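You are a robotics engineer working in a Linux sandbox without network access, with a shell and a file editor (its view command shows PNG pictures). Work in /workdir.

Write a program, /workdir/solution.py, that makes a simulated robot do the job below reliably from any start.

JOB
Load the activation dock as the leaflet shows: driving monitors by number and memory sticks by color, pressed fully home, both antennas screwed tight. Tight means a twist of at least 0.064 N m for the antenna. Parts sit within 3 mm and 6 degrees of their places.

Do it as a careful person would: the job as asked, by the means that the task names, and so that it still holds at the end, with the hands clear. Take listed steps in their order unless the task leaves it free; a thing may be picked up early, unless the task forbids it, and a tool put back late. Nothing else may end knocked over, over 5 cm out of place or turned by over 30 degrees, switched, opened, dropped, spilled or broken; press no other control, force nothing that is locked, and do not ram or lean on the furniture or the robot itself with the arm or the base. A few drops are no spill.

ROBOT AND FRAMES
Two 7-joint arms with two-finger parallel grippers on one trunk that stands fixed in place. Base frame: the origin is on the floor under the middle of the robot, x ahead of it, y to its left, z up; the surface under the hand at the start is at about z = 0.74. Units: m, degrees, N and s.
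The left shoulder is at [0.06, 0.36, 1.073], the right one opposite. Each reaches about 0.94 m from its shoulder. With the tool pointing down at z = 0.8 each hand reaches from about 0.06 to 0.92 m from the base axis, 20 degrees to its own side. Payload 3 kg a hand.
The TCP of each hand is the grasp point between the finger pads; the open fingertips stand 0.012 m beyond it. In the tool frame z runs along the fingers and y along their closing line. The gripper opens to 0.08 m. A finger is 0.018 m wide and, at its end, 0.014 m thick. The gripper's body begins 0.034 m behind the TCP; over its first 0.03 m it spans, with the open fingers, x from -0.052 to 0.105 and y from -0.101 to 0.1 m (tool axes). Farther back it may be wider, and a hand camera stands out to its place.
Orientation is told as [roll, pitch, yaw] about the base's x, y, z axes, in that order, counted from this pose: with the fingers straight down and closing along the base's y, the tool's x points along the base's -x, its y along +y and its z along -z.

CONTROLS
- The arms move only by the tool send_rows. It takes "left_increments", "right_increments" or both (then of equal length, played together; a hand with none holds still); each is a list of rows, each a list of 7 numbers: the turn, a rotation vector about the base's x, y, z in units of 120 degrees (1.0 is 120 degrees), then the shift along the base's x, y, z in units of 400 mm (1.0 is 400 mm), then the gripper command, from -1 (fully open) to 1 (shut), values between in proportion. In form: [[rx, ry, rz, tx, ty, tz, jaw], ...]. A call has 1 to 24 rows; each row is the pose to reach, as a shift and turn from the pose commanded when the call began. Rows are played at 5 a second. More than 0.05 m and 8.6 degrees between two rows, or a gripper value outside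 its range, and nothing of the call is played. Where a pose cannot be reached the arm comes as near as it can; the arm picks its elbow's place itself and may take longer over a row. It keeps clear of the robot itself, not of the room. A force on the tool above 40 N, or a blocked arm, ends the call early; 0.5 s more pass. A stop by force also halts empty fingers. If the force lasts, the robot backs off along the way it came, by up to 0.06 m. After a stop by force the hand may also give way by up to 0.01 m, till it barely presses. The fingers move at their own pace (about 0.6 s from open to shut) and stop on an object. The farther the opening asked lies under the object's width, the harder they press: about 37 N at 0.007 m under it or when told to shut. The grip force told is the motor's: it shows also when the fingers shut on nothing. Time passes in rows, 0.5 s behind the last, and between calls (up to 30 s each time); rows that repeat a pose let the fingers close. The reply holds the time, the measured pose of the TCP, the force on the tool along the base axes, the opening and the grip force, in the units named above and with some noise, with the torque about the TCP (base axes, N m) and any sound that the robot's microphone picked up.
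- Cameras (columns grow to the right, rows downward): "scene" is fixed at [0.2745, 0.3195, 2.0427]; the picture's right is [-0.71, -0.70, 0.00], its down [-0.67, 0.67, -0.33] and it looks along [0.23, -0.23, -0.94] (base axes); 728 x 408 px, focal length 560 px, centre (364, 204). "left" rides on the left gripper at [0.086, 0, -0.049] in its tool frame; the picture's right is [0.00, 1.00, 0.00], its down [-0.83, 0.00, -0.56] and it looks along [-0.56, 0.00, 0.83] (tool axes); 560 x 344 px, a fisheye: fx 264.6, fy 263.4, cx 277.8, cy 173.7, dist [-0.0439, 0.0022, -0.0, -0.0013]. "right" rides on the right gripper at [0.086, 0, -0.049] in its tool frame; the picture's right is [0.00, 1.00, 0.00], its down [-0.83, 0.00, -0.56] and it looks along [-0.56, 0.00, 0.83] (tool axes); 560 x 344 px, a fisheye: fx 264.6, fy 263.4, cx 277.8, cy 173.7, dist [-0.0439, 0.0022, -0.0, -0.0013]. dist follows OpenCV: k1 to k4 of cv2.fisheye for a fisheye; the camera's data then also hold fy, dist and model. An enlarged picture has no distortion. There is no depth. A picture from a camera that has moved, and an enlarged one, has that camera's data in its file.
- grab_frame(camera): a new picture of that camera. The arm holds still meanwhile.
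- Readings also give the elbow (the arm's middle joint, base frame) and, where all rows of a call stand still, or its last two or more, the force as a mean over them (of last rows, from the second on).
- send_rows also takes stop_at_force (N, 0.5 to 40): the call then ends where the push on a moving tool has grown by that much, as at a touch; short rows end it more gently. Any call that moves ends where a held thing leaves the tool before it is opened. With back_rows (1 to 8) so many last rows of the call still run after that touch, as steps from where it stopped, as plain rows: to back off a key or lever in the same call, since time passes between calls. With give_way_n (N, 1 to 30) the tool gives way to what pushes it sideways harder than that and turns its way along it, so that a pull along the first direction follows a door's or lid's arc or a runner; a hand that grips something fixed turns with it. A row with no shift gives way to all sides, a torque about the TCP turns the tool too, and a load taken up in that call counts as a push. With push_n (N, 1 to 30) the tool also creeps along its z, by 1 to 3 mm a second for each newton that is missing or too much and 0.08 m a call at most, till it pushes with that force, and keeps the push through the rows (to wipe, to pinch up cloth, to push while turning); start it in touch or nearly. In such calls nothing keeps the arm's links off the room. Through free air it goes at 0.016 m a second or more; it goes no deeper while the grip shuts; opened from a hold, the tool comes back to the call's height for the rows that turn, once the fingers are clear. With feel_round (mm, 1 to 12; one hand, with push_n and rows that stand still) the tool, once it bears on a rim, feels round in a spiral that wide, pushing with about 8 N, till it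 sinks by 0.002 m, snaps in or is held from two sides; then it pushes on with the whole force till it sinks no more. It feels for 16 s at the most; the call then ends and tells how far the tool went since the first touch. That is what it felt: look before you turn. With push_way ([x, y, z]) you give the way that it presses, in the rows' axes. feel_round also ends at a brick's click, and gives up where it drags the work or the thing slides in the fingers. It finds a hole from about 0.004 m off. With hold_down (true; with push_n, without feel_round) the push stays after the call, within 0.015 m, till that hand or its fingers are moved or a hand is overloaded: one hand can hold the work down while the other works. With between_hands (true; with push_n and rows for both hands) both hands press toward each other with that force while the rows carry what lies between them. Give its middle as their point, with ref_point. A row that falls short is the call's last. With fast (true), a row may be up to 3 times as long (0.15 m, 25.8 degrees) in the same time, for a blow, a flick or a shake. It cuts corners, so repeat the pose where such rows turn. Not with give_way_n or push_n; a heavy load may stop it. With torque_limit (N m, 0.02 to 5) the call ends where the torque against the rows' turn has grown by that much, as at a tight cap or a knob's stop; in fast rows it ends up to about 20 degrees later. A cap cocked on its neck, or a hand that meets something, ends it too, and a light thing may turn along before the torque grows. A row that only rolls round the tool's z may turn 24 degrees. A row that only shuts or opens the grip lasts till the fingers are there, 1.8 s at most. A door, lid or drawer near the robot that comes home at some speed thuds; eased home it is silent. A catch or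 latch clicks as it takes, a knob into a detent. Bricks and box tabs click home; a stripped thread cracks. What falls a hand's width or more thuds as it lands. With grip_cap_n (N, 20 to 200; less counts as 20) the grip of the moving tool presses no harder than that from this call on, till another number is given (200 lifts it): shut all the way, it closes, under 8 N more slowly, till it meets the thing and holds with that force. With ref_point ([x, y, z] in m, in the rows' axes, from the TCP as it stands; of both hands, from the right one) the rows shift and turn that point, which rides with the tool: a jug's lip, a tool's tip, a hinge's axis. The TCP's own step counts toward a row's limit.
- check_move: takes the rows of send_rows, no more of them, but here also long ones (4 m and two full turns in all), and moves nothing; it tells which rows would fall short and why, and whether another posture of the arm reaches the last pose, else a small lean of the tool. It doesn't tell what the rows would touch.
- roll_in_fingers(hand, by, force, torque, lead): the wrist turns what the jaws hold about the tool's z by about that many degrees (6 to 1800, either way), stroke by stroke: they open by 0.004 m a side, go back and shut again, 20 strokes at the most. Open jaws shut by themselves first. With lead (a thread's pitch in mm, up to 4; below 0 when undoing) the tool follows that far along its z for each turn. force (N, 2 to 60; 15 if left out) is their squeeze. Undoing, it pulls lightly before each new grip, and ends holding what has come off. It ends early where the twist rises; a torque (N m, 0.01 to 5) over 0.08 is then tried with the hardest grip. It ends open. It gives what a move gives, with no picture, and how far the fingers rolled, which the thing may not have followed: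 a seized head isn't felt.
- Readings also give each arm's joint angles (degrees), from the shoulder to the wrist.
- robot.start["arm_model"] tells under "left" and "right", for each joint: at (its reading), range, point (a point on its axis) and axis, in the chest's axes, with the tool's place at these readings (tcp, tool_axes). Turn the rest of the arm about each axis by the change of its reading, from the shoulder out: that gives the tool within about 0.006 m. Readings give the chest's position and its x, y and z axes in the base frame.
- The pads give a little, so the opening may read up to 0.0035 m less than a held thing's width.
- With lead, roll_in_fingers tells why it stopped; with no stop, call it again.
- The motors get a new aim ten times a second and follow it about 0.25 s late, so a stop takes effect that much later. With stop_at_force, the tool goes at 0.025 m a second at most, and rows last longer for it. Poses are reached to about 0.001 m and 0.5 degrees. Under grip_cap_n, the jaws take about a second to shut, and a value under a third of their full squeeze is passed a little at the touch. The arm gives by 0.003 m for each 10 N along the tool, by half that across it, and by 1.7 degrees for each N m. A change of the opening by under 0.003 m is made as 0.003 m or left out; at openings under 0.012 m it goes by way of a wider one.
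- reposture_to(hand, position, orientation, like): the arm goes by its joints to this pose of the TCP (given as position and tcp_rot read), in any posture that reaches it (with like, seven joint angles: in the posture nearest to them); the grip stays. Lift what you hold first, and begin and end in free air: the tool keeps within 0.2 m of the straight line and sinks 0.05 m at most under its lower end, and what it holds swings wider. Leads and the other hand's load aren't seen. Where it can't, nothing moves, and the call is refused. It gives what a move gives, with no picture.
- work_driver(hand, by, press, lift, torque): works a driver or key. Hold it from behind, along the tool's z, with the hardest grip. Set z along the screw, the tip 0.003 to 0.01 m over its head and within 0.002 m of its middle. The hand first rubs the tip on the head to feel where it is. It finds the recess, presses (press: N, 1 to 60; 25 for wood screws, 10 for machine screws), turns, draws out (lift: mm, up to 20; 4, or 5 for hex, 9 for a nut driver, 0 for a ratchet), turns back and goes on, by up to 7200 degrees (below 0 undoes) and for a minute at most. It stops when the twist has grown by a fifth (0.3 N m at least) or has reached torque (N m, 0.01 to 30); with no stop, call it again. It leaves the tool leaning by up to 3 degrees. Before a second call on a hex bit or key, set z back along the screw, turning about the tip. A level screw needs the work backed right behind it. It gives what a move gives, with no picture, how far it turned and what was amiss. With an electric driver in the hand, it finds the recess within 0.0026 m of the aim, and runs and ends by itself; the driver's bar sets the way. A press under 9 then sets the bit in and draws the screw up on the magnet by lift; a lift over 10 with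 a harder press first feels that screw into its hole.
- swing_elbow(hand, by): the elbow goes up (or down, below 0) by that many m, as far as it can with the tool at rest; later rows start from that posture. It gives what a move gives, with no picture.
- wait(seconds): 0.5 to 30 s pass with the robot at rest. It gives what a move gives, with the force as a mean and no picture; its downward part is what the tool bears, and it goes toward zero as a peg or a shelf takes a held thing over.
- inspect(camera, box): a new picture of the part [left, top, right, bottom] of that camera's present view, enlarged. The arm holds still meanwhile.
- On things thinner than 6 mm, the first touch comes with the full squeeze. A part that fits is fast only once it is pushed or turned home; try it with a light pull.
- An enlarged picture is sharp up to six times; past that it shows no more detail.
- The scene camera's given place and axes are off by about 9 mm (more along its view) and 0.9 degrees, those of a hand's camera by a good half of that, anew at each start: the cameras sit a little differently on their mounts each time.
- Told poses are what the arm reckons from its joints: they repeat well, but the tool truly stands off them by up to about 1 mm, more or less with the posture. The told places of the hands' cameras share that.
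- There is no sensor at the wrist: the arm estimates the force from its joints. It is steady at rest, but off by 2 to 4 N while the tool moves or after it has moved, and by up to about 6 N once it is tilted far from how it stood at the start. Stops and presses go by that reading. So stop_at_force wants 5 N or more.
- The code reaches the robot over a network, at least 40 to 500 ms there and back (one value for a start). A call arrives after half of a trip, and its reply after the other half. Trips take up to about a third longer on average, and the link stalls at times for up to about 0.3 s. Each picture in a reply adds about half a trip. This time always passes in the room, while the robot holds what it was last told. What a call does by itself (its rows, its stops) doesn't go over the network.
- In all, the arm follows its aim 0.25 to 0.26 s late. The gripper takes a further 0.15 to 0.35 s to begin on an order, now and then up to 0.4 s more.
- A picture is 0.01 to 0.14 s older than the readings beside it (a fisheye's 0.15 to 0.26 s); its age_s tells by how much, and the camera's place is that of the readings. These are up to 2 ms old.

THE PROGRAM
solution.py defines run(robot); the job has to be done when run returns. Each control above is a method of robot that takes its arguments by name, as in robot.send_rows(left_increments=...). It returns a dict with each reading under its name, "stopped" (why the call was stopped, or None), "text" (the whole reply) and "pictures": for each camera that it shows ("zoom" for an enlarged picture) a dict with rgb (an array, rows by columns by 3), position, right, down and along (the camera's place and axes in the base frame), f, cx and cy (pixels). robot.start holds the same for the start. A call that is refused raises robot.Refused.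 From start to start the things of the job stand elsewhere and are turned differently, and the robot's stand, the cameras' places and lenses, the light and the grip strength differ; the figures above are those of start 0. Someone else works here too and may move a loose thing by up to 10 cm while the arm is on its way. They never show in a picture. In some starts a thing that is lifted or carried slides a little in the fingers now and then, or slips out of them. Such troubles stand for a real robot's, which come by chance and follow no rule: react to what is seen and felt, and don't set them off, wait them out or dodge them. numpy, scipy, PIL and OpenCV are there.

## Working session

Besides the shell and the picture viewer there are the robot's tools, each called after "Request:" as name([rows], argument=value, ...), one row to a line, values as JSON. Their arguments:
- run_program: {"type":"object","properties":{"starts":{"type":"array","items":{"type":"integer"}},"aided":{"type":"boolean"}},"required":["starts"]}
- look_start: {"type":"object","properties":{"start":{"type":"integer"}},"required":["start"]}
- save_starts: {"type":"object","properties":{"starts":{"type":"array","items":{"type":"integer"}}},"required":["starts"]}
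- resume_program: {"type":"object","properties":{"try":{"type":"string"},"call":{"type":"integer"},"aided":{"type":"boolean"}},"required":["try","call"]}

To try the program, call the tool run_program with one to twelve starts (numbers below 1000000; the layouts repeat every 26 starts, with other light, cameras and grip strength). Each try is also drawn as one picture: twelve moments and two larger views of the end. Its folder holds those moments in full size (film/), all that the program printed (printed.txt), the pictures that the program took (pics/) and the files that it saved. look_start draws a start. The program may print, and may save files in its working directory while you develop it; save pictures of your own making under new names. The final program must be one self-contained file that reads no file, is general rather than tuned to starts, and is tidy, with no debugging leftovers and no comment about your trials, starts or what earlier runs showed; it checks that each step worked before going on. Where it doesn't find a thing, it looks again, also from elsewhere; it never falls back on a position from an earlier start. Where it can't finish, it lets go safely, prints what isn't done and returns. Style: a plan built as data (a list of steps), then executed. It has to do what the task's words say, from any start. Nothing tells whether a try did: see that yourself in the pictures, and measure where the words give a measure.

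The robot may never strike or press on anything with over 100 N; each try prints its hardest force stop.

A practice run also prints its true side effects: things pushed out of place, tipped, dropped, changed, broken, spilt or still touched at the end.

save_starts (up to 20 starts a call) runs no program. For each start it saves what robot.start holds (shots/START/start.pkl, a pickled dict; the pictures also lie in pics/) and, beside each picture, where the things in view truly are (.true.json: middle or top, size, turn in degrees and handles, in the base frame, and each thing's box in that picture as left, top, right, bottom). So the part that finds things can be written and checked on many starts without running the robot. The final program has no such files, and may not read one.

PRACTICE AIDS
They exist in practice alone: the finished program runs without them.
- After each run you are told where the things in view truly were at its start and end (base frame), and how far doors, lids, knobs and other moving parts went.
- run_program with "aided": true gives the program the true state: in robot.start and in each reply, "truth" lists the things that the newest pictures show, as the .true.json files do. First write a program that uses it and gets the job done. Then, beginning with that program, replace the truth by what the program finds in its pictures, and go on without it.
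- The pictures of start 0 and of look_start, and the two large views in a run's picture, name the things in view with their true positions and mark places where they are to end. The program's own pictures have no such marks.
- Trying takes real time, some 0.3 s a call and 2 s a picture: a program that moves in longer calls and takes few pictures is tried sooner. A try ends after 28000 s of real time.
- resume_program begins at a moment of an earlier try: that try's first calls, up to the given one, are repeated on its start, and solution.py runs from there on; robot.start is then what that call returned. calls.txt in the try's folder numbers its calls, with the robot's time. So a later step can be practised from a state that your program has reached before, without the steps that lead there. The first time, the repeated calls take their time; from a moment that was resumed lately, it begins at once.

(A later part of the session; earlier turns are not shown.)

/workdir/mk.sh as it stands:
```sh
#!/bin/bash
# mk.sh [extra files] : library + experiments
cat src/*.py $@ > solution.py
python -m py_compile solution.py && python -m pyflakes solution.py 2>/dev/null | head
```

```bash
cd /workdir && cat src/f_bench.py
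```

```text
# ---------------------------------------------------------------- keeping track of the table

PARK = (0.42, 0.5, 1.02)
CLEAR_HEIGHT = 0.88      # a hand this high is clear of all parts
CLEARANCE = 14 * MM      # under a travelling hand; twice that with a load
EDGE_MARGIN = 0.17       # a load is not lifted high nearer to the table's edges, if that can be helped
HOP_HEIGHTS = (0.9, 0.95, 1.0, 1.06)

# The left hand's stations for a survey (the right's are mirrored): place from the dock, yaw, pitch.
STATIONS = (((-0.12, 0.24, 0.20), 0, 15), ((-0.09, 0.11, 0.15), 0, 0),
            ((-0.05, 0.04, 0.20), -90, 5), ((-0.02, 0.02, 0.18), -180, 32),
            ((-0.06, 0.24, 0.20), -180, 30), ((-0.05, 0.27, 0.20), -90, 10))
# Each new survey looks from elsewhere: a shift and a turn of all stations.
VARIATIONS = (((0, 0, 0), 0), ((-0.04, 0.02, 0.01), 15),
              ((0.02, -0.02, 0.04), -15), ((-0.07, 0.05, 0.03), 30))


def ramp_up(leg, needed, height):
    """The foot and the top of the gentlest climb along a leg that keeps above the needed heights."""
    foot = raised(leg[0], needed[0])
    climb = needed - foot[2, 3]
    steps = np.flatnonzero(climb > MM)
    top = min([len(leg) - 1, *(steps * (height - foot[2, 3]) / climb[steps])])
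    return [foot, raised(leg[int(top)], height)]


class Bench:
    """What is known of the table, and the moves and looks that keep it up to date."""

    def __init__(self, robot, parts):
        readings = dict(robot.start)
        self.arms = [Arm(robot, side, readings) for side in ("left", "right")]
        self.robot, self.parts, self.readings = robot, parts, readings
        self.dock, self.fixtures, self.active = None, {}, None
        self.done, self.surveys, self.reliefs = set(), 0, {}

    def bodies(self, without=None):
        return [*self.fixtures.values(), *((part.pose, part.shape) for part in self.parts
                                           if part is not without and part.pose is not None)]

    def relief(self, without=None):
        bodies = [(self.dock, SURROUNDINGS)] + self.bodies(without)
        key = np.array([frame for frame, _ in bodies]).tobytes()
        if key not in self.reliefs:
            self.reliefs = {**dict(list(self.reliefs.items())[-2:]), key: Relief(bodies)}
        return self.reliefs[key]

    # -- getting about

    def park(self, arm):
        rest = tool_pose(np.array(PARK) * (1, arm.sign, 1))
        if self.fixtures:
            self.travel(arm, rest, least=0.93)
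        else:
            arm.move(raised(arm.tool, 0.95), rest)
        self.active = None

    def clear_hands(self):
        if self.active:
            self.park(self.active)

    def use(self, arm):
        """Only one hand at a time is over the table."""
        if self.active is not arm:
            self.clear_hands()
        self.active = arm

    def travel(self, arm, goal, load=None, least=0.0, slack=30):
        """Goes up, across and down to a pose. A load is (part, grip).

        Where straight rows would leave the arm over `slack` degrees from its elbow-up posture, it hops.
        """
        self.use(arm)
        relief = self.relief(load and load[0])
        points = np.vstack([HAND_POINTS, finger_points(max(arm.width, arm.opening))])
        if load:
            points = np.vstack([points, apply(load[1], surface_of(load[0].shape, 6 * MM))])

        def headroom(tools):
            return relief.headroom(carried(np.array(tools), points), 11) - (CLEARANCE if load else 0)

        if not (self.glide(arm, goal, headroom, load, least, slack) or self.hop(arm, goal, headroom, load)
                or self.glide(arm, goal, headroom, load, least, 180)):
            raise OutOfReach(f"the {arm.side} arm finds no way there")

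    @staticmethod
    def glide(arm, goal, headroom, load, least, slack):
        """Goes to the pose by straight rows, no higher than need be; returns whether it could."""
        line = arm.line(arm.tool, goal, pace=0.3)
        middle = line[len(line) // 2]
        bypass = arm.within_reach(tool_pose(middle[:3, 3], tool_angles(middle)[0]))
        for stops in ([arm.tool, goal], [arm.tool, bypass, goal]):
            path = np.array([stops[0], *arm.path(*stops, pace=0.25)])
            needed = path[:, 2, 3] - headroom(path) + CLEARANCE
            height = max(least, needed.max())
            first_leg = [stops[0], *arm.line(*stops[:2], pace=0.25)]
            start = ramp_up(first_leg, needed, height) if load else [raised(stops[0], height)]
            stops = start + [raised(stop, height) for stop in stops[1:]]
            if not arm.stuck and arm.drift(arm.path(arm.tool, *stops, goal, pace=0.4)) < slack:
                try:
                    arm.move(stops[0], *stops, stops[-1], goal)
                    return True
                except OutOfReach:
                    break
        return False

    def inland(self, tool, share=1.0):
        """The pose, shifted well away from the table's edges."""
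        short = TABLE_CORNER + EDGE_MARGIN - apply(inverse(self.dock), tool[:3, 3])[:2]
        return shifted(tool, share * self.dock[:3, :2] @ np.maximum(0, short))

    def lift_inland(self, arm, headroom):
        """Lifts a load on a slant, away from the table's edges, if the way is clear."""
        start = shifted(arm.tool, max(0, CLEARANCE - headroom([arm.tool])[0]) * Z)
        for share in (1, 0.7, 0.4):
            end = raised(self.inland(start, share), HOP_HEIGHTS[0])
            if (headroom(arm.line(start, end, pace=0.15)).min() > CLEARANCE
                    and np.isfinite(arm.drift(arm.path(arm.tool, start, end, pace=0.4)))):
                arm.follow(arm.path(arm.tool, start, start, end))
                return

    def hop(self, arm, goal, headroom, load):
        """Rises, goes by the joints into the elbow-up posture and comes down; returns whether it could."""
        aims = [goal, tool_pose(goal[:3, 3], tool_angles(goal)[0])]
        if load:
            self.lift_inland(arm, headroom)
            aims.insert(0, self.inland(goal))
        for height, aim in itertools.product(HOP_HEIGHTS, aims):
            if arm.tool[2, 3] < height - 0.01:
                arm.follow(arm.path(arm.tool, raised(arm.tool, CLEAR_HEIGHT),
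                                    arm.within_reach(raised(arm.tool, height))))
            over = arm.within_reach(raised(aim, height))
            joints = arm.elbow_up(over)
            if joints is None:
                continue
            swing = [arm.chain.forward(between)[0] for between in np.linspace(arm.joints, joints, 30)]
            if headroom(swing).min() < 0.04:
                continue
            try:
                arm.reposture(over, joints)
            except Refusal:
                continue
            descent = headroom([over, *arm.line(over, goal, pace=0.25)])
            clear = descent.min() > min(CLEARANCE, descent[-1] - MM)
            arm.move(*([goal] if clear else [raised(goal, height), goal]))
            return True
        arm.stuck = False
        return False

    # -- surveying

    def tour(self, arm, calibrating=False):
        """Takes wide views from all stations; also close views of the dock and the pads."""
        self.use(arm)
        wide, close = [], []
        aside, swing = VARIATIONS[self.surveys % len(VARIATIONS)]
        for index, (offset, yaw, pitch) in enumerate(STATIONS):
            place = self.dock[:3, 3] + np.add(offset, aside) * (1, arm.sign, 1)
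            station = arm.within_reach(tool_pose(place, (yaw + swing) * arm.sign, pitch))
            if self.fixtures:
                self.travel(arm, station, least=0.92)
            else:
                arm.move(station)
            if index == 0:
                arm.set_opening(OPEN)
            wide.append(arm.snap())
            if calibrating and index == 1:
                close.append(arm.zoom(apply(arm.tool, cube(3 * MM * Z, (0.014, 0.052, 0.013)))))
            if calibrating and index in (1, 2, 3):
                close.append(arm.zoom(apply(self.dock, cube(0, (0.17, 0.08, 0)))))
        return wide, close

    def set_camera(self, arm):
        """Tours until the arm's camera is set; returns the wide views and the dock as it sees it."""
        for _ in VARIATIONS:
            wide, (pads, *close) = self.tour(arm, calibrating=True)
            try:
                dock, arm.mount, arm.white = calibrate(close, pads)
                return wide, dock
            except Trouble as trouble:
                print(trouble)
                self.surveys += 1
        raise Trouble(f"the {arm.side} camera cannot be used")

    def calibrate(self):
        """Finds the dock and sets both hand cameras by it; returns the wide views taken."""
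        for arm in self.arms:
            self.park(arm)
        scene = View(self.robot.grab_frame(camera="scene")["pictures"]["scene"])
        try:
            self.dock = spot_dock([scene])[0]
        except Trouble:
            self.arms[0].move(tool_pose((0.55, 0.15, 1.05)))
            self.active = self.arms[0]
            self.dock = spot_dock([self.arms[0].snap()])[0]
        views = []
        for arm in self.arms:
            wide, dock = self.set_camera(arm)
            if not views:
                self.dock = flat_pose(*dock[:2, 3], TABLE + DOCK_HEIGHT, heading(dock[:3, 0]))
            arm.shift = self.dock[:3, 3] - dock[:3, 3]
            for view in wide:
                view.adjust(arm.white, arm.mount, arm.shift)
            views += wide
        return views

    def locate(self, views, part):
        """The pose of a part anywhere on the table; None if it is not to be seen."""
        bodies, found, best = self.bodies(), None, 0.3
        relief = Relief(bodies)
        for landmark, place in ((landmark, place) for landmark in part.landmarks
                                for place in likely_places(views, self.dock, landmark, bodies, 6)):
            showing = [view for view in views if view.shows(place)]
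            frame, agreement = search(showing, place, part, landmark, bodies)
            afloat = relief.headroom(apply(frame, surface_of(part.shape, 5 * MM)), 5) > 9 * MM
            mistaken = not (landmark is part.shape[0] or frame[2, 2] < -0.5
                            or shows_colour(showing, frame, part, bodies))
            if agreement > best and not (afloat or mistaken or is_buried(frame, part, bodies)):
                found, best = frame, agreement + 0.15
            if best > 0.6:
                break
        return found

    def survey(self, views=None):
        """Finds the holders, and all parts that are not where they were last seen."""
        if views is None:
            arms = sorted(self.arms, key=lambda arm: arm is not self.active)
            views = [view for arm in arms for view in self.tour(arm)[0]]
        self.surveys += 1
        seen = {"dock": (self.dock, DOCK_SHAPE + DOCK_PRINT),
                "leaflet": (spot_leaflet(views, self.dock), LEAFLET_SHAPE),
                "left holder": (spot_holder(views, self.dock, 1), HOLDER_SHAPE),
                "right holder": (spot_holder(views, self.dock, -1), HOLDER_SHAPE)}
        self.fixtures.update((name, body) for name, body in seen.items() if body[0] is not None)
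        missing = {part: part.pose for part in self.parts
                   if part not in self.done and not is_still_there(views, part, self.bodies(part))}
        for part in missing:
            part.pose = None
        for part in missing:
            part.pose = self.locate(views, part)
        for part, last_seen in missing.items():
            part.pose = last_seen if part.pose is None else part.pose
        twins = [part for part in missing if part.round and part.pose is not None]
        for part, frame in zip(twins, sorted((twin.pose for twin in twins), key=lambda f: -f[1, 3])):
            part.pose = frame

    def take_stock(self):
        """Sets the cameras, finds all things and works out where each part belongs."""
        self.survey(self.calibrate())
        while self.surveys < 3 and (len(self.fixtures) < 4 or any(p.pose is None for p in self.parts)):
            self.survey()
        for part in self.parts:
            part.home = self.dock @ pose(np.array(part.slot) * MM)

    # -- looking closely

    def vantage(self, arm, part):
        """A pose for a close look at a part, from another side than earlier looks; and its cost."""
        tools, costs = [], []
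        for yaw, pitch, distance in itertools.product(range(-180, 180, 20), (-12, 0, 15, 28),
                                                      (0.135, 0.165, 0.2, 0.25)):
            tool = tool_pose((0, 0, 0), yaw, pitch)
            camera = tool @ CAMERA
            tools.append(shifted(tool, part.centre - camera[:3, 3] - distance * camera[:3, 2]))
            costs.append(8 * distance)
        tools = np.array(tools)
        eyes = (tools @ CAMERA)[:, :3, 3]
        costs += 3 * arm.strain(tools) + np.where(arm.strain(tools) < 0.7, 0, np.inf)
        costs += np.abs(arm.posture(tools)[3] - arm.posture(arm.tool)[3]) / 400
        hand = np.vstack([HAND_POINTS, finger_points(OPEN)])
        costs[self.relief().headroom(carried(tools, hand), 11) < 25 * MM] = np.inf
        for index, eye in enumerate(part.eyes):
            partner = index == len(part.eyes) - 1 and len(part.eyes) % 2
            apart = angle_between(eyes - part.centre, eye - part.centre)
            costs += np.maximum(0, 50 - apart) / 8 if partner else np.maximum(0, 25 - apart) / 50
        bodies, outline = self.bodies(part), apply(part.pose, surface_of(part.shape[:1], 10 * MM))
        order = np.argsort(costs)[:30]
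        costs = costs[order] + [4 * hidden(eyes[i], outline, bodies).mean() for i in order]
        return tools[order[costs.argmin()]], costs.min()

    def examine(self, part):
        """Measures a part's pose from two close views, and reads an upright monitor's number."""
        if part.pose is None:
            raise Lost(f"the {part.name} was not found")
        part.eyes = part.eyes[:len(part.eyes) // 2 * 2]
        arm = min(self.arms, key=lambda arm: self.vantage(arm, part)[1] + 0.7 * (arm is not self.active))
        views = []
        for _ in range(2):
            tool, cost = self.vantage(arm, part)
            if not np.isfinite(cost):
                raise Lost(f"the {part.name} is out of reach")
            self.travel(arm, tool)
            if arm.opening < OPEN:
                arm.set_opening(OPEN)
            views.append(arm.zoom(cube(part.centre, 0.038)))
            part.eyes += (views[-1].eye,)
        bodies = self.bodies(part)
        frame, agreement = refine(views, part.pose, part, bodies)
        if agreement < 0.65:
            other = refine(views, search(views, part.centre, part, part.shape[0], bodies)[0], part, bodies)
            frame, agreement = max((frame, agreement), other, key=lambda found: found[1])
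        if agreement < 0.42 or is_buried(frame, part, bodies):
            raise Lost(f"the {part.name} is not where it was")
        part.pose = frame
        if part.number and frame[2, 2] > 0.9:
            number, part.pose = read_number(views, frame)
            if number != part.number:
                raise Trouble(f"the number on {part.name} could not be read")
        elif not part.number and not part.round:
            part.pose = plug_end(views, frame, part, bodies)
        return agreement
```

```bash
cd /workdir && cat src/g_job.py
```

```text
# ---------------------------------------------------------------- handling

TWIST = 0.09                 # N m, well above what counts as tight
LEAD = 0.7 * MM              # of the antennas' thread
STROKE_STEP = 8              # degrees between the poses of a stroke
PATIENCE = 4800              # s, after which nothing new is begun
MOST_ATTEMPTS = 12           # looks and handlings of one part in one step
MOST_SEARCHES = 3            # surveys in a row for a lost part


def misfit(part):
    """How far a part is from its place: sideways, upwards, and turned (degrees)."""
    offset = part.centre - part.home[:3, 3]
    homes = [part.home] if part.number else spun(part.home, 180)
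    angle = (angle_between(part.pose[:3, 2], Z) if part.round
             else min(gap(part.pose, home)[1] for home in homes))
    return np.linalg.norm(offset[:2]), offset[2], angle


def is_started(part):
    """Whether the part stands upright in its socket or on its stud, however deep."""
    aside, above, angle = misfit(part)
    return aside < 3 * MM and above < 9.5 * MM and angle < (6 if part.round else 3.5)


def is_home(part):
    aside, above, angle = misfit(part)
    return aside < 2.8 * MM and above < 2.2 * MM and angle < 5


class Fitter:
    """Brings parts to their places."""

    def __init__(self, bench):
        self.bench = bench
        self.held = None      # the part and its transfer
        self.tried = []       # the picks made so far
        self.searches = 0     # surveys since a part was last taken

    def choose(self, part):
        """The best transfer, but rather not one that has been tried before."""
        bench = self.bench

        def cost(transfer):
            gaps = (gap(transfer.pick, pick) for pick in self.tried)
            repeats = sum(distance < 6 * MM and angle < 12 for distance, angle in gaps)
            return transfer.cost + 1.5 * repeats

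        options = routes(part, bench.arms, bench.relief(part), bench.dock)
        if not options:
            raise Lost(f"there is no way to take the {part.name}")
        transfer = min(options, key=cost)
        self.tried.append(transfer.pick)
        return transfer

    def take(self, part, transfer):
        bench, arm = self.bench, transfer.arm
        hand = carried(transfer.pick[None], np.vstack([HAND_POINTS, finger_points(arm.opening)]))
        lift = max(0.03, CLEARANCE - bench.relief().headroom(hand, 11)[0]) * Z
        bench.travel(arm, shifted(transfer.pick, lift))
        if arm.opening < OPEN:
            arm.set_opening(min(OPEN, transfer.opening + 0.02))
        seen, agreement = fit([arm.zoom(cube(part.centre, 0.036))], silhouette(part.shape), part.pose,
                              springs([FREE, FREE, 30, FIXED, FIXED, FIXED if part.round else 3]),
                              (4, 2.5, 1.5, 1), bench.bodies(part))
        if agreement < 0.35 or gap(seen, part.pose)[0] > 4 * MM:
            raise Trouble(f"the {part.name} has moved")
        pick, part.pose = seen @ inverse(part.pose) @ transfer.pick, seen
        arm.opening = transfer.opening
        arm.follow([shifted(pick, lift)] * 4)
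        arm.settle(shifted(pick, lift))
        if arm.lower(pick) > 3 * MM:
            raise Lost(f"the hand met something on its way down to the {part.name}")
        arm.set_opening(0)
        if not (arm.holding and -4 * MM < arm.width - transfer.width < 2 * MM):
            raise Trouble(f"the {part.name} was missed")
        self.held = part, transfer
        part.pressed, part.tight, part.eyes = False, False, ()
        arm.move(shifted(arm.tool, 0.018 * Z), pace=0.3)

    def look_at_grip(self, part, transfer):
        """Measures how the part sits between the fingers; it may have slid down on the way."""
        arm = transfer.arm
        view = arm.zoom(cube((arm.tool @ transfer.grip)[:3, 3], 0.036))
        if not arm.holding:
            raise Lost(f"the {part.name} has left the hand")
        downs = (-Z, view.tool[:3, :3] @ -transfer.pick[2, :3])
        part.pose = slid_pose(view, part, view.tool @ transfer.grip, downs, self.bench.bodies(part))
        transfer.grip = inverse(view.tool) @ part.pose

    def look_at_dock(self, arm, part):
        """The dock's pose as this hand sees it from where it stands."""
        bench = self.bench
        view = arm.zoom(cube(part.home[:3, 3] - part.slot[2] * MM * Z, (0.10, 0.10, 0)))
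        dock, agreement = fit([view], DOCK_EDGES, bench.dock, springs([1, 1, 3, 1e4, 1e4, 30]),
                              (2.5, 1.5, 1), bench.bodies()[1:])
        return dock if agreement > 0.4 and gap(dock, bench.dock)[0] < 4 * MM else bench.dock

    def bring(self, part, transfer, depth):
        """Holds the part just over its place, lined up by eye; returns the tool's pose at the place."""
        bench, arm = self.bench, transfer.arm
        bench.travel(arm, shifted(transfer.place, (depth + 28 * MM) * Z), (part, transfer.grip), slack=50)
        self.look_at_grip(part, transfer)
        place = self.look_at_dock(arm, part) @ inverse(bench.dock) @ transfer.place
        arm.move(shifted(place, (depth + 8 * MM) * Z), pace=0.3)
        arm.settle(shifted(place, (depth + 8 * MM) * Z))
        return place

    def let_go(self, arm, part):
        """Opens no wider than there is room for, and rises."""
        _, openings = self.bench.relief(part).crowding(shifted(arm.tool, 2 * MM * Z)[None],
                                                       np.array([arm.width + 1.5 * MM]))
        arm.set_opening(min(OPEN, openings[0]))
        self.held = None
        arm.move(shifted(arm.tool, 0.03 * Z), pace=0.4)

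    def set_down(self, part, transfer):
        """Lowers the part until it touches the table, however far it may have slid in the fingers."""
        arm = transfer.arm
        self.bench.travel(arm, shifted(transfer.place, 0.03 * Z), (part, transfer.grip), slack=50)
        arm.lower(shifted(transfer.place, -1.5 * MM * Z))
        part.pose = transfer.goal
        self.let_go(arm, part)

    def feel_in(self, part, transfer, place):
        """Feels round for the opening, then takes out the lean that this leaves, about the part's tip."""
        arm = transfer.arm
        arm.press(10, arm.force, feel_round=4)
        tip = apply(transfer.grip, part.corners[:, 2].min() * Z)
        arm.follow([shifted(place, apply(arm.tool, tip) - apply(place, tip))] * 2)

    def plug_in(self, part, transfer):
        """Lowers the part into its socket or on to its stud, and pushes it down."""
        arm = transfer.arm
        depth, entered = (10 * MM, 6 * MM) if part.round else (PLUG_DEPTH, PLUG_DEPTH - 2.5 * MM)
        arm.snapped = False
        for _ in range(3):
            place = self.bring(part, transfer, depth)
            rest = arm.force
            if arm.lower(place) > entered:
                self.feel_in(part, transfer, place)
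            if arm.snapped or arm.tool[2, 3] - place[2, 3] <= entered:
                break
            arm.ease(rest)
        else:
            raise Trouble(f"the {part.name} does not go in")
        if part.round:
            arm.press(6, rest)
        else:
            arm.push_home(rest)
        arm.ease(rest)
        part.pose, part.tight = part.home, arm.snapped and not part.round
        self.let_go(arm, part)

    def recover(self):
        """After trouble: a held part is set down where there is room, and the hand is clear."""
        bench, arm = self.bench, self.bench.active
        for attempt in range(3):
            try:
                if self.held and arm.holding and attempt < 2:
                    part, transfer = self.held
                    self.set_down(part, put_aside(part, transfer, bench.relief(part), bench.dock, attempt))
                elif arm:
                    if self.held and arm.holding:
                        arm.lower(shifted(arm.tool, (TABLE - arm.tool[2, 3]) * Z))
                    self.held = None
                    arm.set_opening(min(OPEN, max(arm.opening, arm.width + 8 * MM)))
                    arm.follow(arm.line(arm.tool, raised(arm.tool, CLEAR_HEIGHT), pace=0.5))
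                return
            except Trouble as trouble:
                print(trouble)

    def touch(self, arm, tool):
        """Sets the tips of the shut fingers down at a pose; returns the force from before the touch."""
        arm.set_opening(0)
        self.bench.travel(arm, shifted(tool, 0.02 * Z))
        arm.settle(shifted(tool, 0.02 * Z))
        rest, arm.snapped = arm.force, False
        if arm.lower(shifted(tool, -3 * MM * Z)) > 7 * MM:
            raise Lost(f"the {arm.side} hand met something on its way down")
        return rest

    def drag(self, part, transfer):
        """Draws a part along under the fingertips."""
        arm = transfer.arm
        rest = self.touch(arm, transfer.pick)
        start = arm.tool
        arm.follow(arm.line(start, shifted(start, transfer.goal[:3, 3] - part.centre), pace=0.12),
                   push_n=9, push_way=[0, 0, -1])
        arm.ease(rest)
        arm.move(shifted(arm.tool, 0.03 * Z), pace=0.4)
        part.pose, part.eyes = transfer.goal, ()

    def press_home(self, part):
        """Presses on a part that is plugged but not known to be down."""
        bench, part.pressed = self.bench, True
        _, arm, tool = best_touch(touches(part), [-misfit(part)[1] * Z], bench.arms, bench.relief(part))
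        if arm is None:
            raise Trouble(f"there is no way to press on the {part.name}")
        rest = self.touch(arm, tool)
        arm.push_home(rest)
        arm.ease(rest)
        arm.move(shifted(arm.tool, 0.03 * Z))
        part.pose, part.tight = part.home, True

    def stroke_poses(self, part):
        """An arm and its longest clockwise sweep of poses round an antenna, upright if it can be."""
        relief, options = self.bench.relief(part), []
        yaws = np.arange(0, 360, STROKE_STEP)
        for arm, pitch in itertools.product(self.bench.arms, range(-40, 41, 8)):
            tools = np.array([tool_pose(part.centre + 7 * MM * Z, yaw, pitch) for yaw in yaws])
            strain = arm.strain(tools)
            able = (strain < 0.75) & (relief.crowding(tools, np.full(len(tools), 0.013))[0] < 1.5)
            sweeps = [[]]
            for index in np.argsort(-arm.posture(tools)[3]):
                if sweeps[-1] and not (able[index] and (sweeps[-1][-1] - index) % len(yaws) == 1):
                    sweeps.append([])
                if able[index]:
                    sweeps[-1].append(index)
            sweep = tools[max(sweeps, key=len)]
            if len(sweep) > 3:
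                worth = (min(len(sweep), MOST_ROWS) - abs(pitch) / 4 + 5 * (pitch == 0)
                         - 3 * strain[able].max())
                options.append((worth, arm, sweep))
        if not options:
            raise Trouble(f"there is no room to turn the {part.name}")
        _, arm, sweep = max(options, key=lambda option: option[0])
        return arm, list(sweep[max(0, len(sweep) - MOST_ROWS - 1) // 2:][:MOST_ROWS + 1])

    def stroke(self, arm, sweep, **options):
        """Grips an antenna at full force, turns it through the sweep and lets go."""
        arm.move(sweep[0])
        arm.settle(sweep[0])
        arm.set_opening(0)
        if not (arm.holding and arm.width < 16 * MM):
            raise Trouble("the antenna was missed")
        rest = arm.force
        arm.follow(sweep[1:], **options)
        if options:
            arm.ease(rest)
        arm.set_opening(0.026)

    def roll(self, arm, degrees):
        """Rolls an antenna in the fingers; returns whether the twist rose to TWIST twice in a row."""
        risen = False
        while degrees > 30:
            reply = arm.call("roll_in_fingers", hand=arm.side, by=min(degrees, 1800), force=25,
                             torque=TWIST, lead=LEAD / MM)
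            arm.opening, rolled = arm.width, reply["fingers rolled"]
            before, risen = risen, "twist" in (reply["stopped"] or "")
            if before and risen and rolled < 30:
                return True
            degrees -= max(rolled, 30)
        return False

    def screw_on(self, part):
        """Turns an antenna down its thread and well beyond, unless its twist is felt to rise first.

        A leaning hand cannot feel the twist. But the full grip slips only far above what counts as
        tight, so an antenna that was down already is tight once it has had those further turns.
        """
        arm, sweep = self.stroke_poses(part)
        degrees = 360 * (max(0, misfit(part)[1]) / LEAD + 2.5)
        lift = (part.corners[:, 2].max() + 0.02) * Z
        self.bench.travel(arm, shifted(sweep[0], lift), slack=12)
        arm.set_opening(0.026)
        arm.settle(shifted(sweep[0], lift))
        if arm.lower(sweep[0]) > 3 * MM:
            raise Trouble(f"the hand met something on its way down to the {part.name}")
        self.stroke(arm, sweep, push_n=5, push_way=[0, 0, -1])
        felt = False
        if tilt(sweep[0]) < 1:
            arm.move(sweep[len(sweep) // 2])
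            felt = self.roll(arm, degrees)
        else:
            for _ in range(int(degrees / STROKE_STEP / (len(sweep) - 1))):
                self.stroke(arm, sweep)
        arm.move(shifted(arm.tool, lift), pace=0.4)
        part.tight, part.pose = felt or is_home(part), part.home

    def transport(self, part, transfer):
        if transfer.width == 0:
            self.drag(part, transfer)
            return
        self.take(part, transfer)
        self.searches = 0
        if gap(transfer.goal, part.home)[0] < MM:
            self.plug_in(part, transfer)
        else:
            self.set_down(part, transfer)

    def advance(self, part):
        """Does the next thing that a part needs, given where it has just been seen."""
        if is_started(part) and part.round:
            self.screw_on(part)
        elif is_started(part) and not part.pressed:
            self.press_home(part)
        else:
            self.transport(part, self.choose(part))

    def install(self, part):
        """Looks at the part and works on it in turn, until it is seen to be home."""
        bench, lost, self.searches = self.bench, False, 0
        for _ in range(MOST_ATTEMPTS):
            self.searches += lost
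            if self.searches > MOST_SEARCHES or bench.readings["time_s"] > PATIENCE:
                return
            bench.done.discard(part)
            try:
                if lost:
                    bench.survey()
                bench.examine(part)
                if misfit(part)[0] < 8 * MM and not is_started(part):
                    bench.examine(part)
                lost = False
                if is_home(part) and part.tight:
                    bench.done.add(part)
                    return
                self.advance(part)
            except Trouble as trouble:
                print(trouble)
                lost = isinstance(trouble, Lost)
                self.recover()


# ---------------------------------------------------------------- the plan

@dataclass
class Step:
    title: str
    action: Callable
    arguments: tuple = ()


def make_parts():
    """The parts in the leaflet's order."""
    return [*itertools.starmap(monitor, MONITOR_COLOURS.items()), *map(stick, PORTS), *map(antenna, STUDS)]


def make_plan(bench, fitter):
    return [Step("look over the table", bench.take_stock),
            *(Step(f"fit {part.name}", fitter.install, (part,)) for part in bench.parts),
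            *(Step(f"check {part.name}", fitter.install, (part,)) for part in bench.parts),
            Step("clear the hands", bench.clear_hands)]


def run(robot):
    bench = Bench(robot, make_parts())
    fitter = Fitter(bench)
    for step in make_plan(bench, fitter):
        try:
            step.action(*step.arguments)
        except Trouble as trouble:
            print(f"Could not {step.title}: {trouble}")
            fitter.recover()
            break
    missing = [part.name for part in bench.parts if part not in bench.done]
    print("Not done: " + ", ".join(missing) if missing else "The dock is loaded.")
```

```bash
cd /workdir && grep -n "0.0965" *.py | head; ./mk.sh; (timeout 560 python t52.py 1 0 1 0 1 2 3 4 5 6 > /tmp/p1.txt 2>&1 &) ; timeout 560 python t52.py 1 0 1 7 8 9 10 11 12 13 > /tmp/p2.txt 2>&1; sleep 5; cat /tmp/p1.txt /tmp/p2.txt
```

```text
t11.py:6:    lf=spot_leaflet(V,D); print(n,((lf@pose((0,0.0965,0.133)))[:3,3]-t['centre']).round(3)*1000,round(heading(lf[:3,0])-t['yaw'],1),end=' | ')
t13.py:12:        out+=[round(score,2),((lf@pose((0,0.0965,0.133)))[:2,3]-t['centre'][:2]).round(3)*1000,round(heading(lf[:3,0])-t['yaw'],1),'|']
t14.py:14:        if t['name']=='leaflet': fixed.append((f@pose((0,-0.0965,-0.133)),LEAFLET_SHAPE))
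t59.py:7:    t=T[0]; tf=flat_pose(*t['centre'],t['yaw'])@pose((0,-0.0965,-0.133)); last=None; o=[]
t8.py:8:    lf=spot_leaflet(V,D); e,t=err(lf@pose((0,0.0965,0.133)),tr,'leaflet'); print(n,'leaflet',e.round(),round(heading(lf[:3,0])-t['yaw'],1),end=' ')
0 t789 low102 hop14 pick14   rows>1: 27 >1.3: 14 max 2.13 hmax 130 clear 28
1 t876 low131 hop17 pick15 hopref7 hopL2   rows>1: 11 >1.3: 4 max 1.52 hmax 160 clear 28
2 t889 low104 hop19 pick16 hopref12   rows>1: 8 >1.3: 2 max 1.61 hmax 130 clear 28
3 t1040 low81 hop15 pick14 hopL3   rows>1: 20 >1.3: 9 max 1.96 hmax 160 clear 28
4 t911 low105 pick17 hopL4 hop12   rows>1: 24 >1.3: 7 max 1.76 hmax 160 clear 26
5 t900 low113 pick16 hop16 hopref7 hopL2   rows>1: 9 >1.3: 2 max 1.35 hmax 160 clear 28
7 t940 low44 hop24 pick17 hopref2 hopL1   rows>1: 62 >1.3: 29 max 3.03 hmax 160 clear 28
8 t895 low113 pick16 hopL3 hop21   rows>1: 22 >1.3: 11 max 2.67 hmax 160 clear 28
9 t717 low106 hop10 pick12   rows>1: 21 >1.3: 9 max 1.44 hmax 130 clear 28
10 t954 low91 pick16 hop28 hopref13 hopL1   rows>1: 15 >1.3: 6 max 1.51 hmax 160 clear 28
11 t802 low106 pick14 hopL3 hop11   rows>1: 23 >1.3: 9 max 1.76 hmax 160 clear 28
12 t1185 low96 hop16 pick15 hopref6 hopL1   rows>1: 18 >1.3: 16 max 2.56 hmax 160 clear 28
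13 t733 low79 pick12 hop14   rows>1: 19 >1.3: 12 max 2.10 hmax 130 clear 28
```

```bash
cd /workdir && sed -i 's/-0.0965,-0.133/-0.0925,-0.133/' t14.py; cat /tmp/p1.txt | tail -1; (timeout 560 python t52.py 1 0 1 14 15 16 17 18 19 > /tmp/p1.txt 2>&1 &) ; timeout 560 python t52.py 1 0 1 20 21 22 23 24 25 > /tmp/p2.txt 2>&1; sleep 25; cat /tmp/p1.txt /tmp/p2.txt
```

```text
5 t900 low113 pick16 hop16 hopref7 hopL2   rows>1: 9 >1.3: 2 max 1.35 hmax 160 clear 28
14 t921 low105 pick17 hop21 hopL3 hopref2   rows>1: 15 >1.3: 9 max 1.94 hmax 160 clear 28
15 t818 low110 pick14 hopL3 hop17   rows>1: 13 >1.3: 7 max 1.58 hmax 160 clear 28
16 t896 low105 hop12 pick16 hopL3   rows>1: 44 >1.3: 12 max 2.35 hmax 160 clear 28
17 t810 low131 hop16 pick14 hopL1   rows>1: 27 >1.3: 4 max 1.50 hmax 160 clear 28
18 t893 low94 pick16 hopL4 hop20 hopref2   rows>1: 23 >1.3: 10 max 1.76 hmax 160 clear 28
19 t885 low100 pick17 hopL1 hop14   rows>1: 16 >1.3: 5 max 1.63 hmax 160 clear 28
20 t985 low107 pick19 hop22 hopref6 hopL3   rows>1: 37 >1.3: 21 max 1.94 hmax 160 clear 28
21 t821 low115 hop6 pick15 hopref2 hopL2   rows>1: 9 >1.3: 4 max 1.76 hmax 160 clear 28
22 t849 low122 hop18 pick15   rows>1: 12 >1.3: 3 max 1.62 hmax 133 clear 28
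23 t1069 low131 hop14 pick13 hopL1   rows>1: 61 >1.3: 24 max 3.85 hmax 160 clear 28
24 t1111 low113 hop19 pick16 hopref10 hopL1   rows>1: 46 >1.3: 8 max 1.63 hmax 160 clear 28
25 t834 low129 pick15 hop17 hopL1   rows>1: 34 >1.3: 16 max 4.00 hmax 160 clear 28
```

```bash
cd /workdir && cat src/d_arm.py
```

```text
# ---------------------------------------------------------------- the arms

DOWN = np.diag([-1.0, 1.0, -1.0])
OPEN = 0.080
TOUCH = 7.0
GIVE = np.array([0.2, 0.2, 0.38]) * MM      # how far the arm gives for each newton
PUSHES = (15, 22, 30, 30, 36, 37)           # N, one after the other until a plug snaps home
SEATING = 22                                # N
ROW_SHIFT, ROW_TURN, MOST_ROWS = 0.046, 8.2, 24
UPPER_ARM, FOREARM, WRIST_OFFSET, HAND_LENGTH = 0.327, 0.393, 0.088, 0.207
UPPER_ARM_KINK, FOREARM_KINK = 14.6, 12.1
STRAIGHT = UPPER_ARM_KINK + FOREARM_KINK     # the elbow's reading when the arm is stretched


def tool_pose(position, yaw=0.0, pitch=0.0, roll=0.0):
    """A tool pose; a pitch above 0 raises the camera's side."""
    rotation = Rotation.from_euler("xyz", (roll, pitch, yaw), degrees=True).as_matrix()
    return pose(position, rotation @ DOWN)


def tool_angles(tool):
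    """Yaw, pitch and roll."""
    return Rotation.from_matrix(tool[:3, :3] @ DOWN).as_euler("xyz", degrees=True)[::-1]


def tilt(tools):
    """How far the fingers point from straight down."""
    return np.degrees(np.arccos(np.clip(-tools[..., 2, 2], -1, 1)))


class Chain:
    """An arm's seven joints (radians), for foreseeing where a move takes them."""

    def __init__(self, model, chest):
        self.zero, self.ranges = np.radians(model["at"]), np.radians(model["range"])
        self.points, self.axes = chest + np.array(model["point"]), unit(np.array(model["axis"]))
        self.tool = pose(chest + np.array(model["tcp"]),
                         Rotation.from_matrix(np.transpose(model["tool_axes"])).as_matrix())

    def forward(self, joints):
        """The tool's pose, and how it moves with each joint."""
        frame, points, axes = np.eye(4), [], []
        rotations = Rotation.from_rotvec(self.axes * (joints - self.zero)[:, None]).as_matrix()
        for point, axis, rotation in zip(self.points, self.axes, rotations):
            points.append(apply(frame, point))
            axes.append(frame[:3, :3] @ axis)
            frame = frame @ pose(point - rotation @ point, rotation)
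        tool = frame @ self.tool
        return tool, np.c_[np.cross(axes, tool[:3, 3] - points), axes].T

    def step(self, joints, target, free=np.ones(7)):
        """The least turn of the free joints towards a pose."""
        tool, jacobian = self.forward(joints)
        jacobian = jacobian * free
        step = jacobian.T @ np.linalg.solve(jacobian @ jacobian.T + 1e-4 * np.eye(6),
                                            difference(target, tool))
        return step * min(1, 0.5 / (np.abs(step).max() + 1e-9))

    def room(self, joints):
        """Degrees to the nearest joint limit, or to a stretched elbow."""
        return np.degrees(min(*(joints - self.ranges[:, 0]), *(self.ranges[:, 1] - joints),
                              joints[3] - np.radians(STRAIGHT + 8)))


class Arm:
    """One arm with its gripper and camera."""

    def __init__(self, robot, side, readings):
        self.robot, self.side, self.readings = robot, side, readings
        self.sign = 1 if side == "left" else -1
        self.chain = Chain(robot.start["arm_model"][side], robot.start["chest position"])
        self.shoulder = self.chain.points[0]
        self.lens = robot.start["pictures"][side]
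        self.white, self.mount, self.shift = 180.0, np.eye(4), np.zeros(3)
        self.opening, self.stuck, self.snapped = OPEN, False, False

    def call(self, control, **arguments):
        try:
            reply = getattr(self.robot, control)(**arguments)
        except self.robot.Refused as refusal:
            raise Refusal(f"{control} was refused: {refusal}") from refusal
        self.readings.update(reply)
        return reply

    def reading(self, name):
        return np.array(self.readings[f"{self.side}_{name}"], float)

    @property
    def tool(self):
        return tool_pose(self.reading("position") + self.shift, *self.reading("tcp_rot")[::-1])

    @property
    def joints(self):
        return np.radians(self.reading("joint angles"))

    @property
    def width(self):
        return float(self.reading("width"))

    @property
    def force(self):
        return self.reading("ft_force")

    @property
    def holding(self):
        return self.reading("grasp_force") > 8 and self.width > 4 * MM

    # -- reach

    def posture(self, tools):
        """For poses reached with the elbow up: the wrist's place and its three joint angles.

        The last angle is counted from the middle of its range.
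        """
        way = tools[..., :3, 2]
        flange = tools[..., :3, 3] - HAND_LENGTH * way - self.shoulder
        offset = unit(flange * (1, 1, 0))
        for _ in range(4):
            span = flange - WRIST_OFFSET * offset
            length = np.linalg.norm(span, axis=-1, keepdims=True)
            lean = np.arccos(np.clip((length ** 2 + FOREARM ** 2 - UPPER_ARM ** 2)
                                     / (2 * length * FOREARM), -1, 1)) + np.radians(FOREARM_KINK)
            hinge = unit(np.cross(Z, span))
            forearm = np.cos(lean) * unit(span) + np.sin(lean) * np.cross(hinge, unit(span))
            wrist_hinge = unit(np.cross(forearm, way))
            branch = np.where(dot(wrist_hinge, hinge) < -0.7, -1, 1)
            wrist_hinge = wrist_hinge * branch
            offset = np.cross(way, wrist_hinge)
        roll = np.arctan2(dot(np.cross(hinge, wrist_hinge), forearm), dot(wrist_hinge, hinge))
        bend = np.arccos(np.clip(dot(forearm, way), -1, 1)) * branch
        twist = np.arctan2(dot(-offset, tools[..., :3, 1]), dot(-offset, tools[..., :3, 0]))
        roll, bend, twist = np.degrees([roll, bend, twist])[..., 0]
        return span, roll, bend, wrapped(twist + 45 * self.sign)

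    def strain(self, tools):
        """0 for a comfortable pose, 1 and more for one that is out of reach."""
        span, roll, bend, twist = self.posture(tools)
        stretch = np.linalg.norm(span, axis=-1)
        strains = [(stretch - 0.66) / 0.052, (0.30 - stretch) / 0.05, (np.abs(roll) - 100) / 50,
                   (25 - bend) / 40, (np.abs(twist) - 125) / 30]
        return np.maximum(0, np.max(strains, axis=0))

    def within_reach(self, tool):
        """The pose, drawn towards the shoulder as far as need be."""
        inward = unit((self.shoulder - tool[:3, 3]) * (1, 1, 0))
        while np.linalg.norm(self.posture(tool)[0]) > 0.69:
            tool = shifted(tool, 0.01 * inward)
        return tool

    def elbow_up(self, tool):
        """The joints that reach a pose with the elbow straight up; None if there are none."""
        span, roll, bend, twist = self.posture(tool)
        stretch = np.linalg.norm(span)
        lean, fold = np.degrees(np.arccos(np.clip(
            [(UPPER_ARM ** 2 + stretch ** 2 - FOREARM ** 2) / (2 * UPPER_ARM * stretch),
             (stretch ** 2 - UPPER_ARM ** 2 - FOREARM ** 2) / (2 * UPPER_ARM * FOREARM)], -1, 1)))
        joints = np.radians([-self.sign * heading(span), angle_between(span, Z) - lean - UPPER_ARM_KINK, 0,
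                             fold + STRAIGHT, -self.sign * roll, bend, self.sign * twist - 45])
        for _ in range(5):
            joints = joints + self.chain.step(joints, tool, free=np.arange(7) != 2)
        reached = gap(self.chain.forward(joints)[0], tool)[0] < 3 * MM
        return joints if reached and self.chain.room(joints) > 0 else None

    def reaches(self, *tools):
        """Whether the arm can stand at each of the poses and a little above it."""
        return all(self.strain(tool) == 0 or self.elbow_up(shifted(tool, lift * Z)) is not None
                   for tool in tools for lift in (0, 0.04))

    def drift(self, waypoints):
        """How far (degrees) rows would leave the arm from its elbow-up posture; inf if it sticks."""
        joints = self.joints
        for waypoint in waypoints:
            step = self.chain.step(joints, waypoint)
            joints = joints + step
            if self.chain.room(joints) < 4 or np.abs(step).max() > 0.3:
                return np.inf
        wanted = self.elbow_up(waypoints[-1])
        return np.inf if wanted is None else np.degrees(np.abs(joints - wanted).max())

    # -- moving

    def follow(self, waypoints, **options):
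        """Plays waypoints; returns why the robot stopped early, if it did."""
        jaw = float(np.clip(1 - 2 * self.opening / OPEN, -1, 1))
        for first in range(0, len(waypoints), MOST_ROWS):
            origin = waypoints[first - 1] if first else self.tool
            steps = (difference(point, origin) for point in waypoints[first:first + MOST_ROWS])
            rows = [[*map(float, np.degrees(step[3:]) / 120), *map(float, step[:3] / 0.4), jaw]
                    for step in steps]
            reply = self.call("send_rows", **{f"{self.side}_increments": rows}, **options)
            self.stuck |= "out of reach" in reply["text"]
            self.snapped |= "snap" in reply["text"]
            if "left the tool" in (reply["stopped"] or ""):
                raise Lost(f"a part slipped out of the {self.side} hand")
            if reply["stopped"]:
                return reply["stopped"]
        return None

    def reposture(self, tool, joints):
        """Goes to a pose by the joints."""
        reply = self.call("reposture_to", hand=self.side, position=(tool[:3, 3] - self.shift).tolist(),
                          orientation=tool_angles(tool)[::-1].tolist(), like=np.degrees(joints).tolist())
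        self.stuck = False
        if reply["stopped"]:
            raise Lost(f"the {self.side} arm stopped ({reply['stopped']})")

    def line(self, start, end, pace=1.0):
        """Waypoints along a straight line; the hand turns the way round that its wrist allows."""
        first, last = tool_angles(start), tool_angles(end)
        swing = self.posture(end)[3] - self.posture(start)[3]
        last[0] = first[0] + swing + wrapped(last[0] - first[0] - swing)
        shift = end[:3, 3] - start[:3, 3]
        count = int(np.ceil(max(np.linalg.norm(shift) / (ROW_SHIFT * pace),
                                np.linalg.norm(last - first) / ROW_TURN, 1e-6)))
        return [tool_pose(start[:3, 3] + share * shift, *(first + share * (last - first)))
                for share in np.arange(1, count + 1) / count]

    def path(self, *stops, pace=1.0):
        return [point for leg in zip(stops, stops[1:]) for point in self.line(*leg, pace)]

    def move(self, *stops, pace=1.0):
        """Goes through the poses in straight lines and comes to rest."""
        stopped = self.follow(self.path(self.tool, *stops, pace=pace) + [stops[-1]] * 2)
        if not stopped and 3 * MM < gap(self.tool, stops[-1])[0] < 20 * MM:
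            stopped = self.follow(self.line(self.tool, stops[-1], pace) + [stops[-1]] * 2)
        if stopped:
            raise Lost(f"the {self.side} arm stopped ({stopped})")
        distance, angle = gap(self.tool, stops[-1])
        if distance > 8 * MM or angle > 3:
            self.stuck = True
            raise OutOfReach(f"the {self.side} arm fell short by {distance / MM:.0f} mm "
                             f"and {angle:.0f} degrees")

    def settle(self, target):
        """Takes out what is left of the way to a pose."""
        for _ in range(3):
            distance, angle = gap(self.tool, target)
            if distance < 0.4 * MM and angle < 0.4:
                return
            self.follow(self.line(self.tool, target))

    def lower(self, target):
        """Goes down to a pose unless it touches something first; returns the height that is left."""
        stopped = self.follow(self.line(self.tool, target, 0.5), stop_at_force=TOUCH)
        if stopped and "force" not in stopped:
            raise Trouble(f"the {self.side} arm stopped ({stopped})")
        return self.tool[2, 3] - target[2, 3]

    def press(self, force, rest, **options):
        """Pushes straight down, giving way to any side load."""
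        load = self.force - rest
        aside = np.clip(load * (1, 1, 0), -10, 10) * GIVE * (load[2] > TOUCH)
        if force <= 30:
            self.follow([shifted(self.tool, aside)] * 10, push_n=force, push_way=[0, 0, -1], **options)
        else:
            self.follow([shifted(self.tool, aside - min(force - self.force[2], 9) * GIVE * Z)] * 5)

    def push_home(self, rest):
        """Pushes harder and harder until the plug is heard to snap home, and then seats it fully."""
        for force in PUSHES:
            if not self.snapped:
                self.press(force, rest)
        self.press(SEATING, rest)

    def ease(self, rest):
        """Backs off until the force on the tool is about that of rest."""
        for _ in range(4):
            if np.abs(self.force - rest).max() < 4:
                return
            self.follow([shifted(self.tool, (self.force - rest) * GIVE)])

    def set_opening(self, opening, **options):
        self.opening = opening
        self.follow([self.tool], **options)

    # -- looking

    def snap(self):
        """The camera's whole view."""
        return self.view_of(self.call("grab_frame", camera=self.side)["pictures"][self.side])

    def zoom(self, points):
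        """An enlarged view that takes in the points."""
        camera = self.tool @ CAMERA @ self.mount
        pixels = project(self.lens, apply(inverse(camera), points))
        size = np.array(self.lens["rgb"].shape[1::-1])
        half = np.maximum(np.ptp(pixels, axis=0) / 2, 40)
        middle = np.clip((pixels.min(axis=0) + pixels.max(axis=0)) / 2, 40, size - 40)
        box = np.r_[np.maximum(middle - half, 0), np.minimum(middle + half, size)]
        reply = self.call("inspect", camera=self.side, box=[int(round(edge)) for edge in box])
        return self.view_of(reply["pictures"]["zoom"])

    def view_of(self, picture):
        view = View(picture, self.width, self.reading("position"))
        view.adjust(self.white, self.mount, self.shift)
        return view
```

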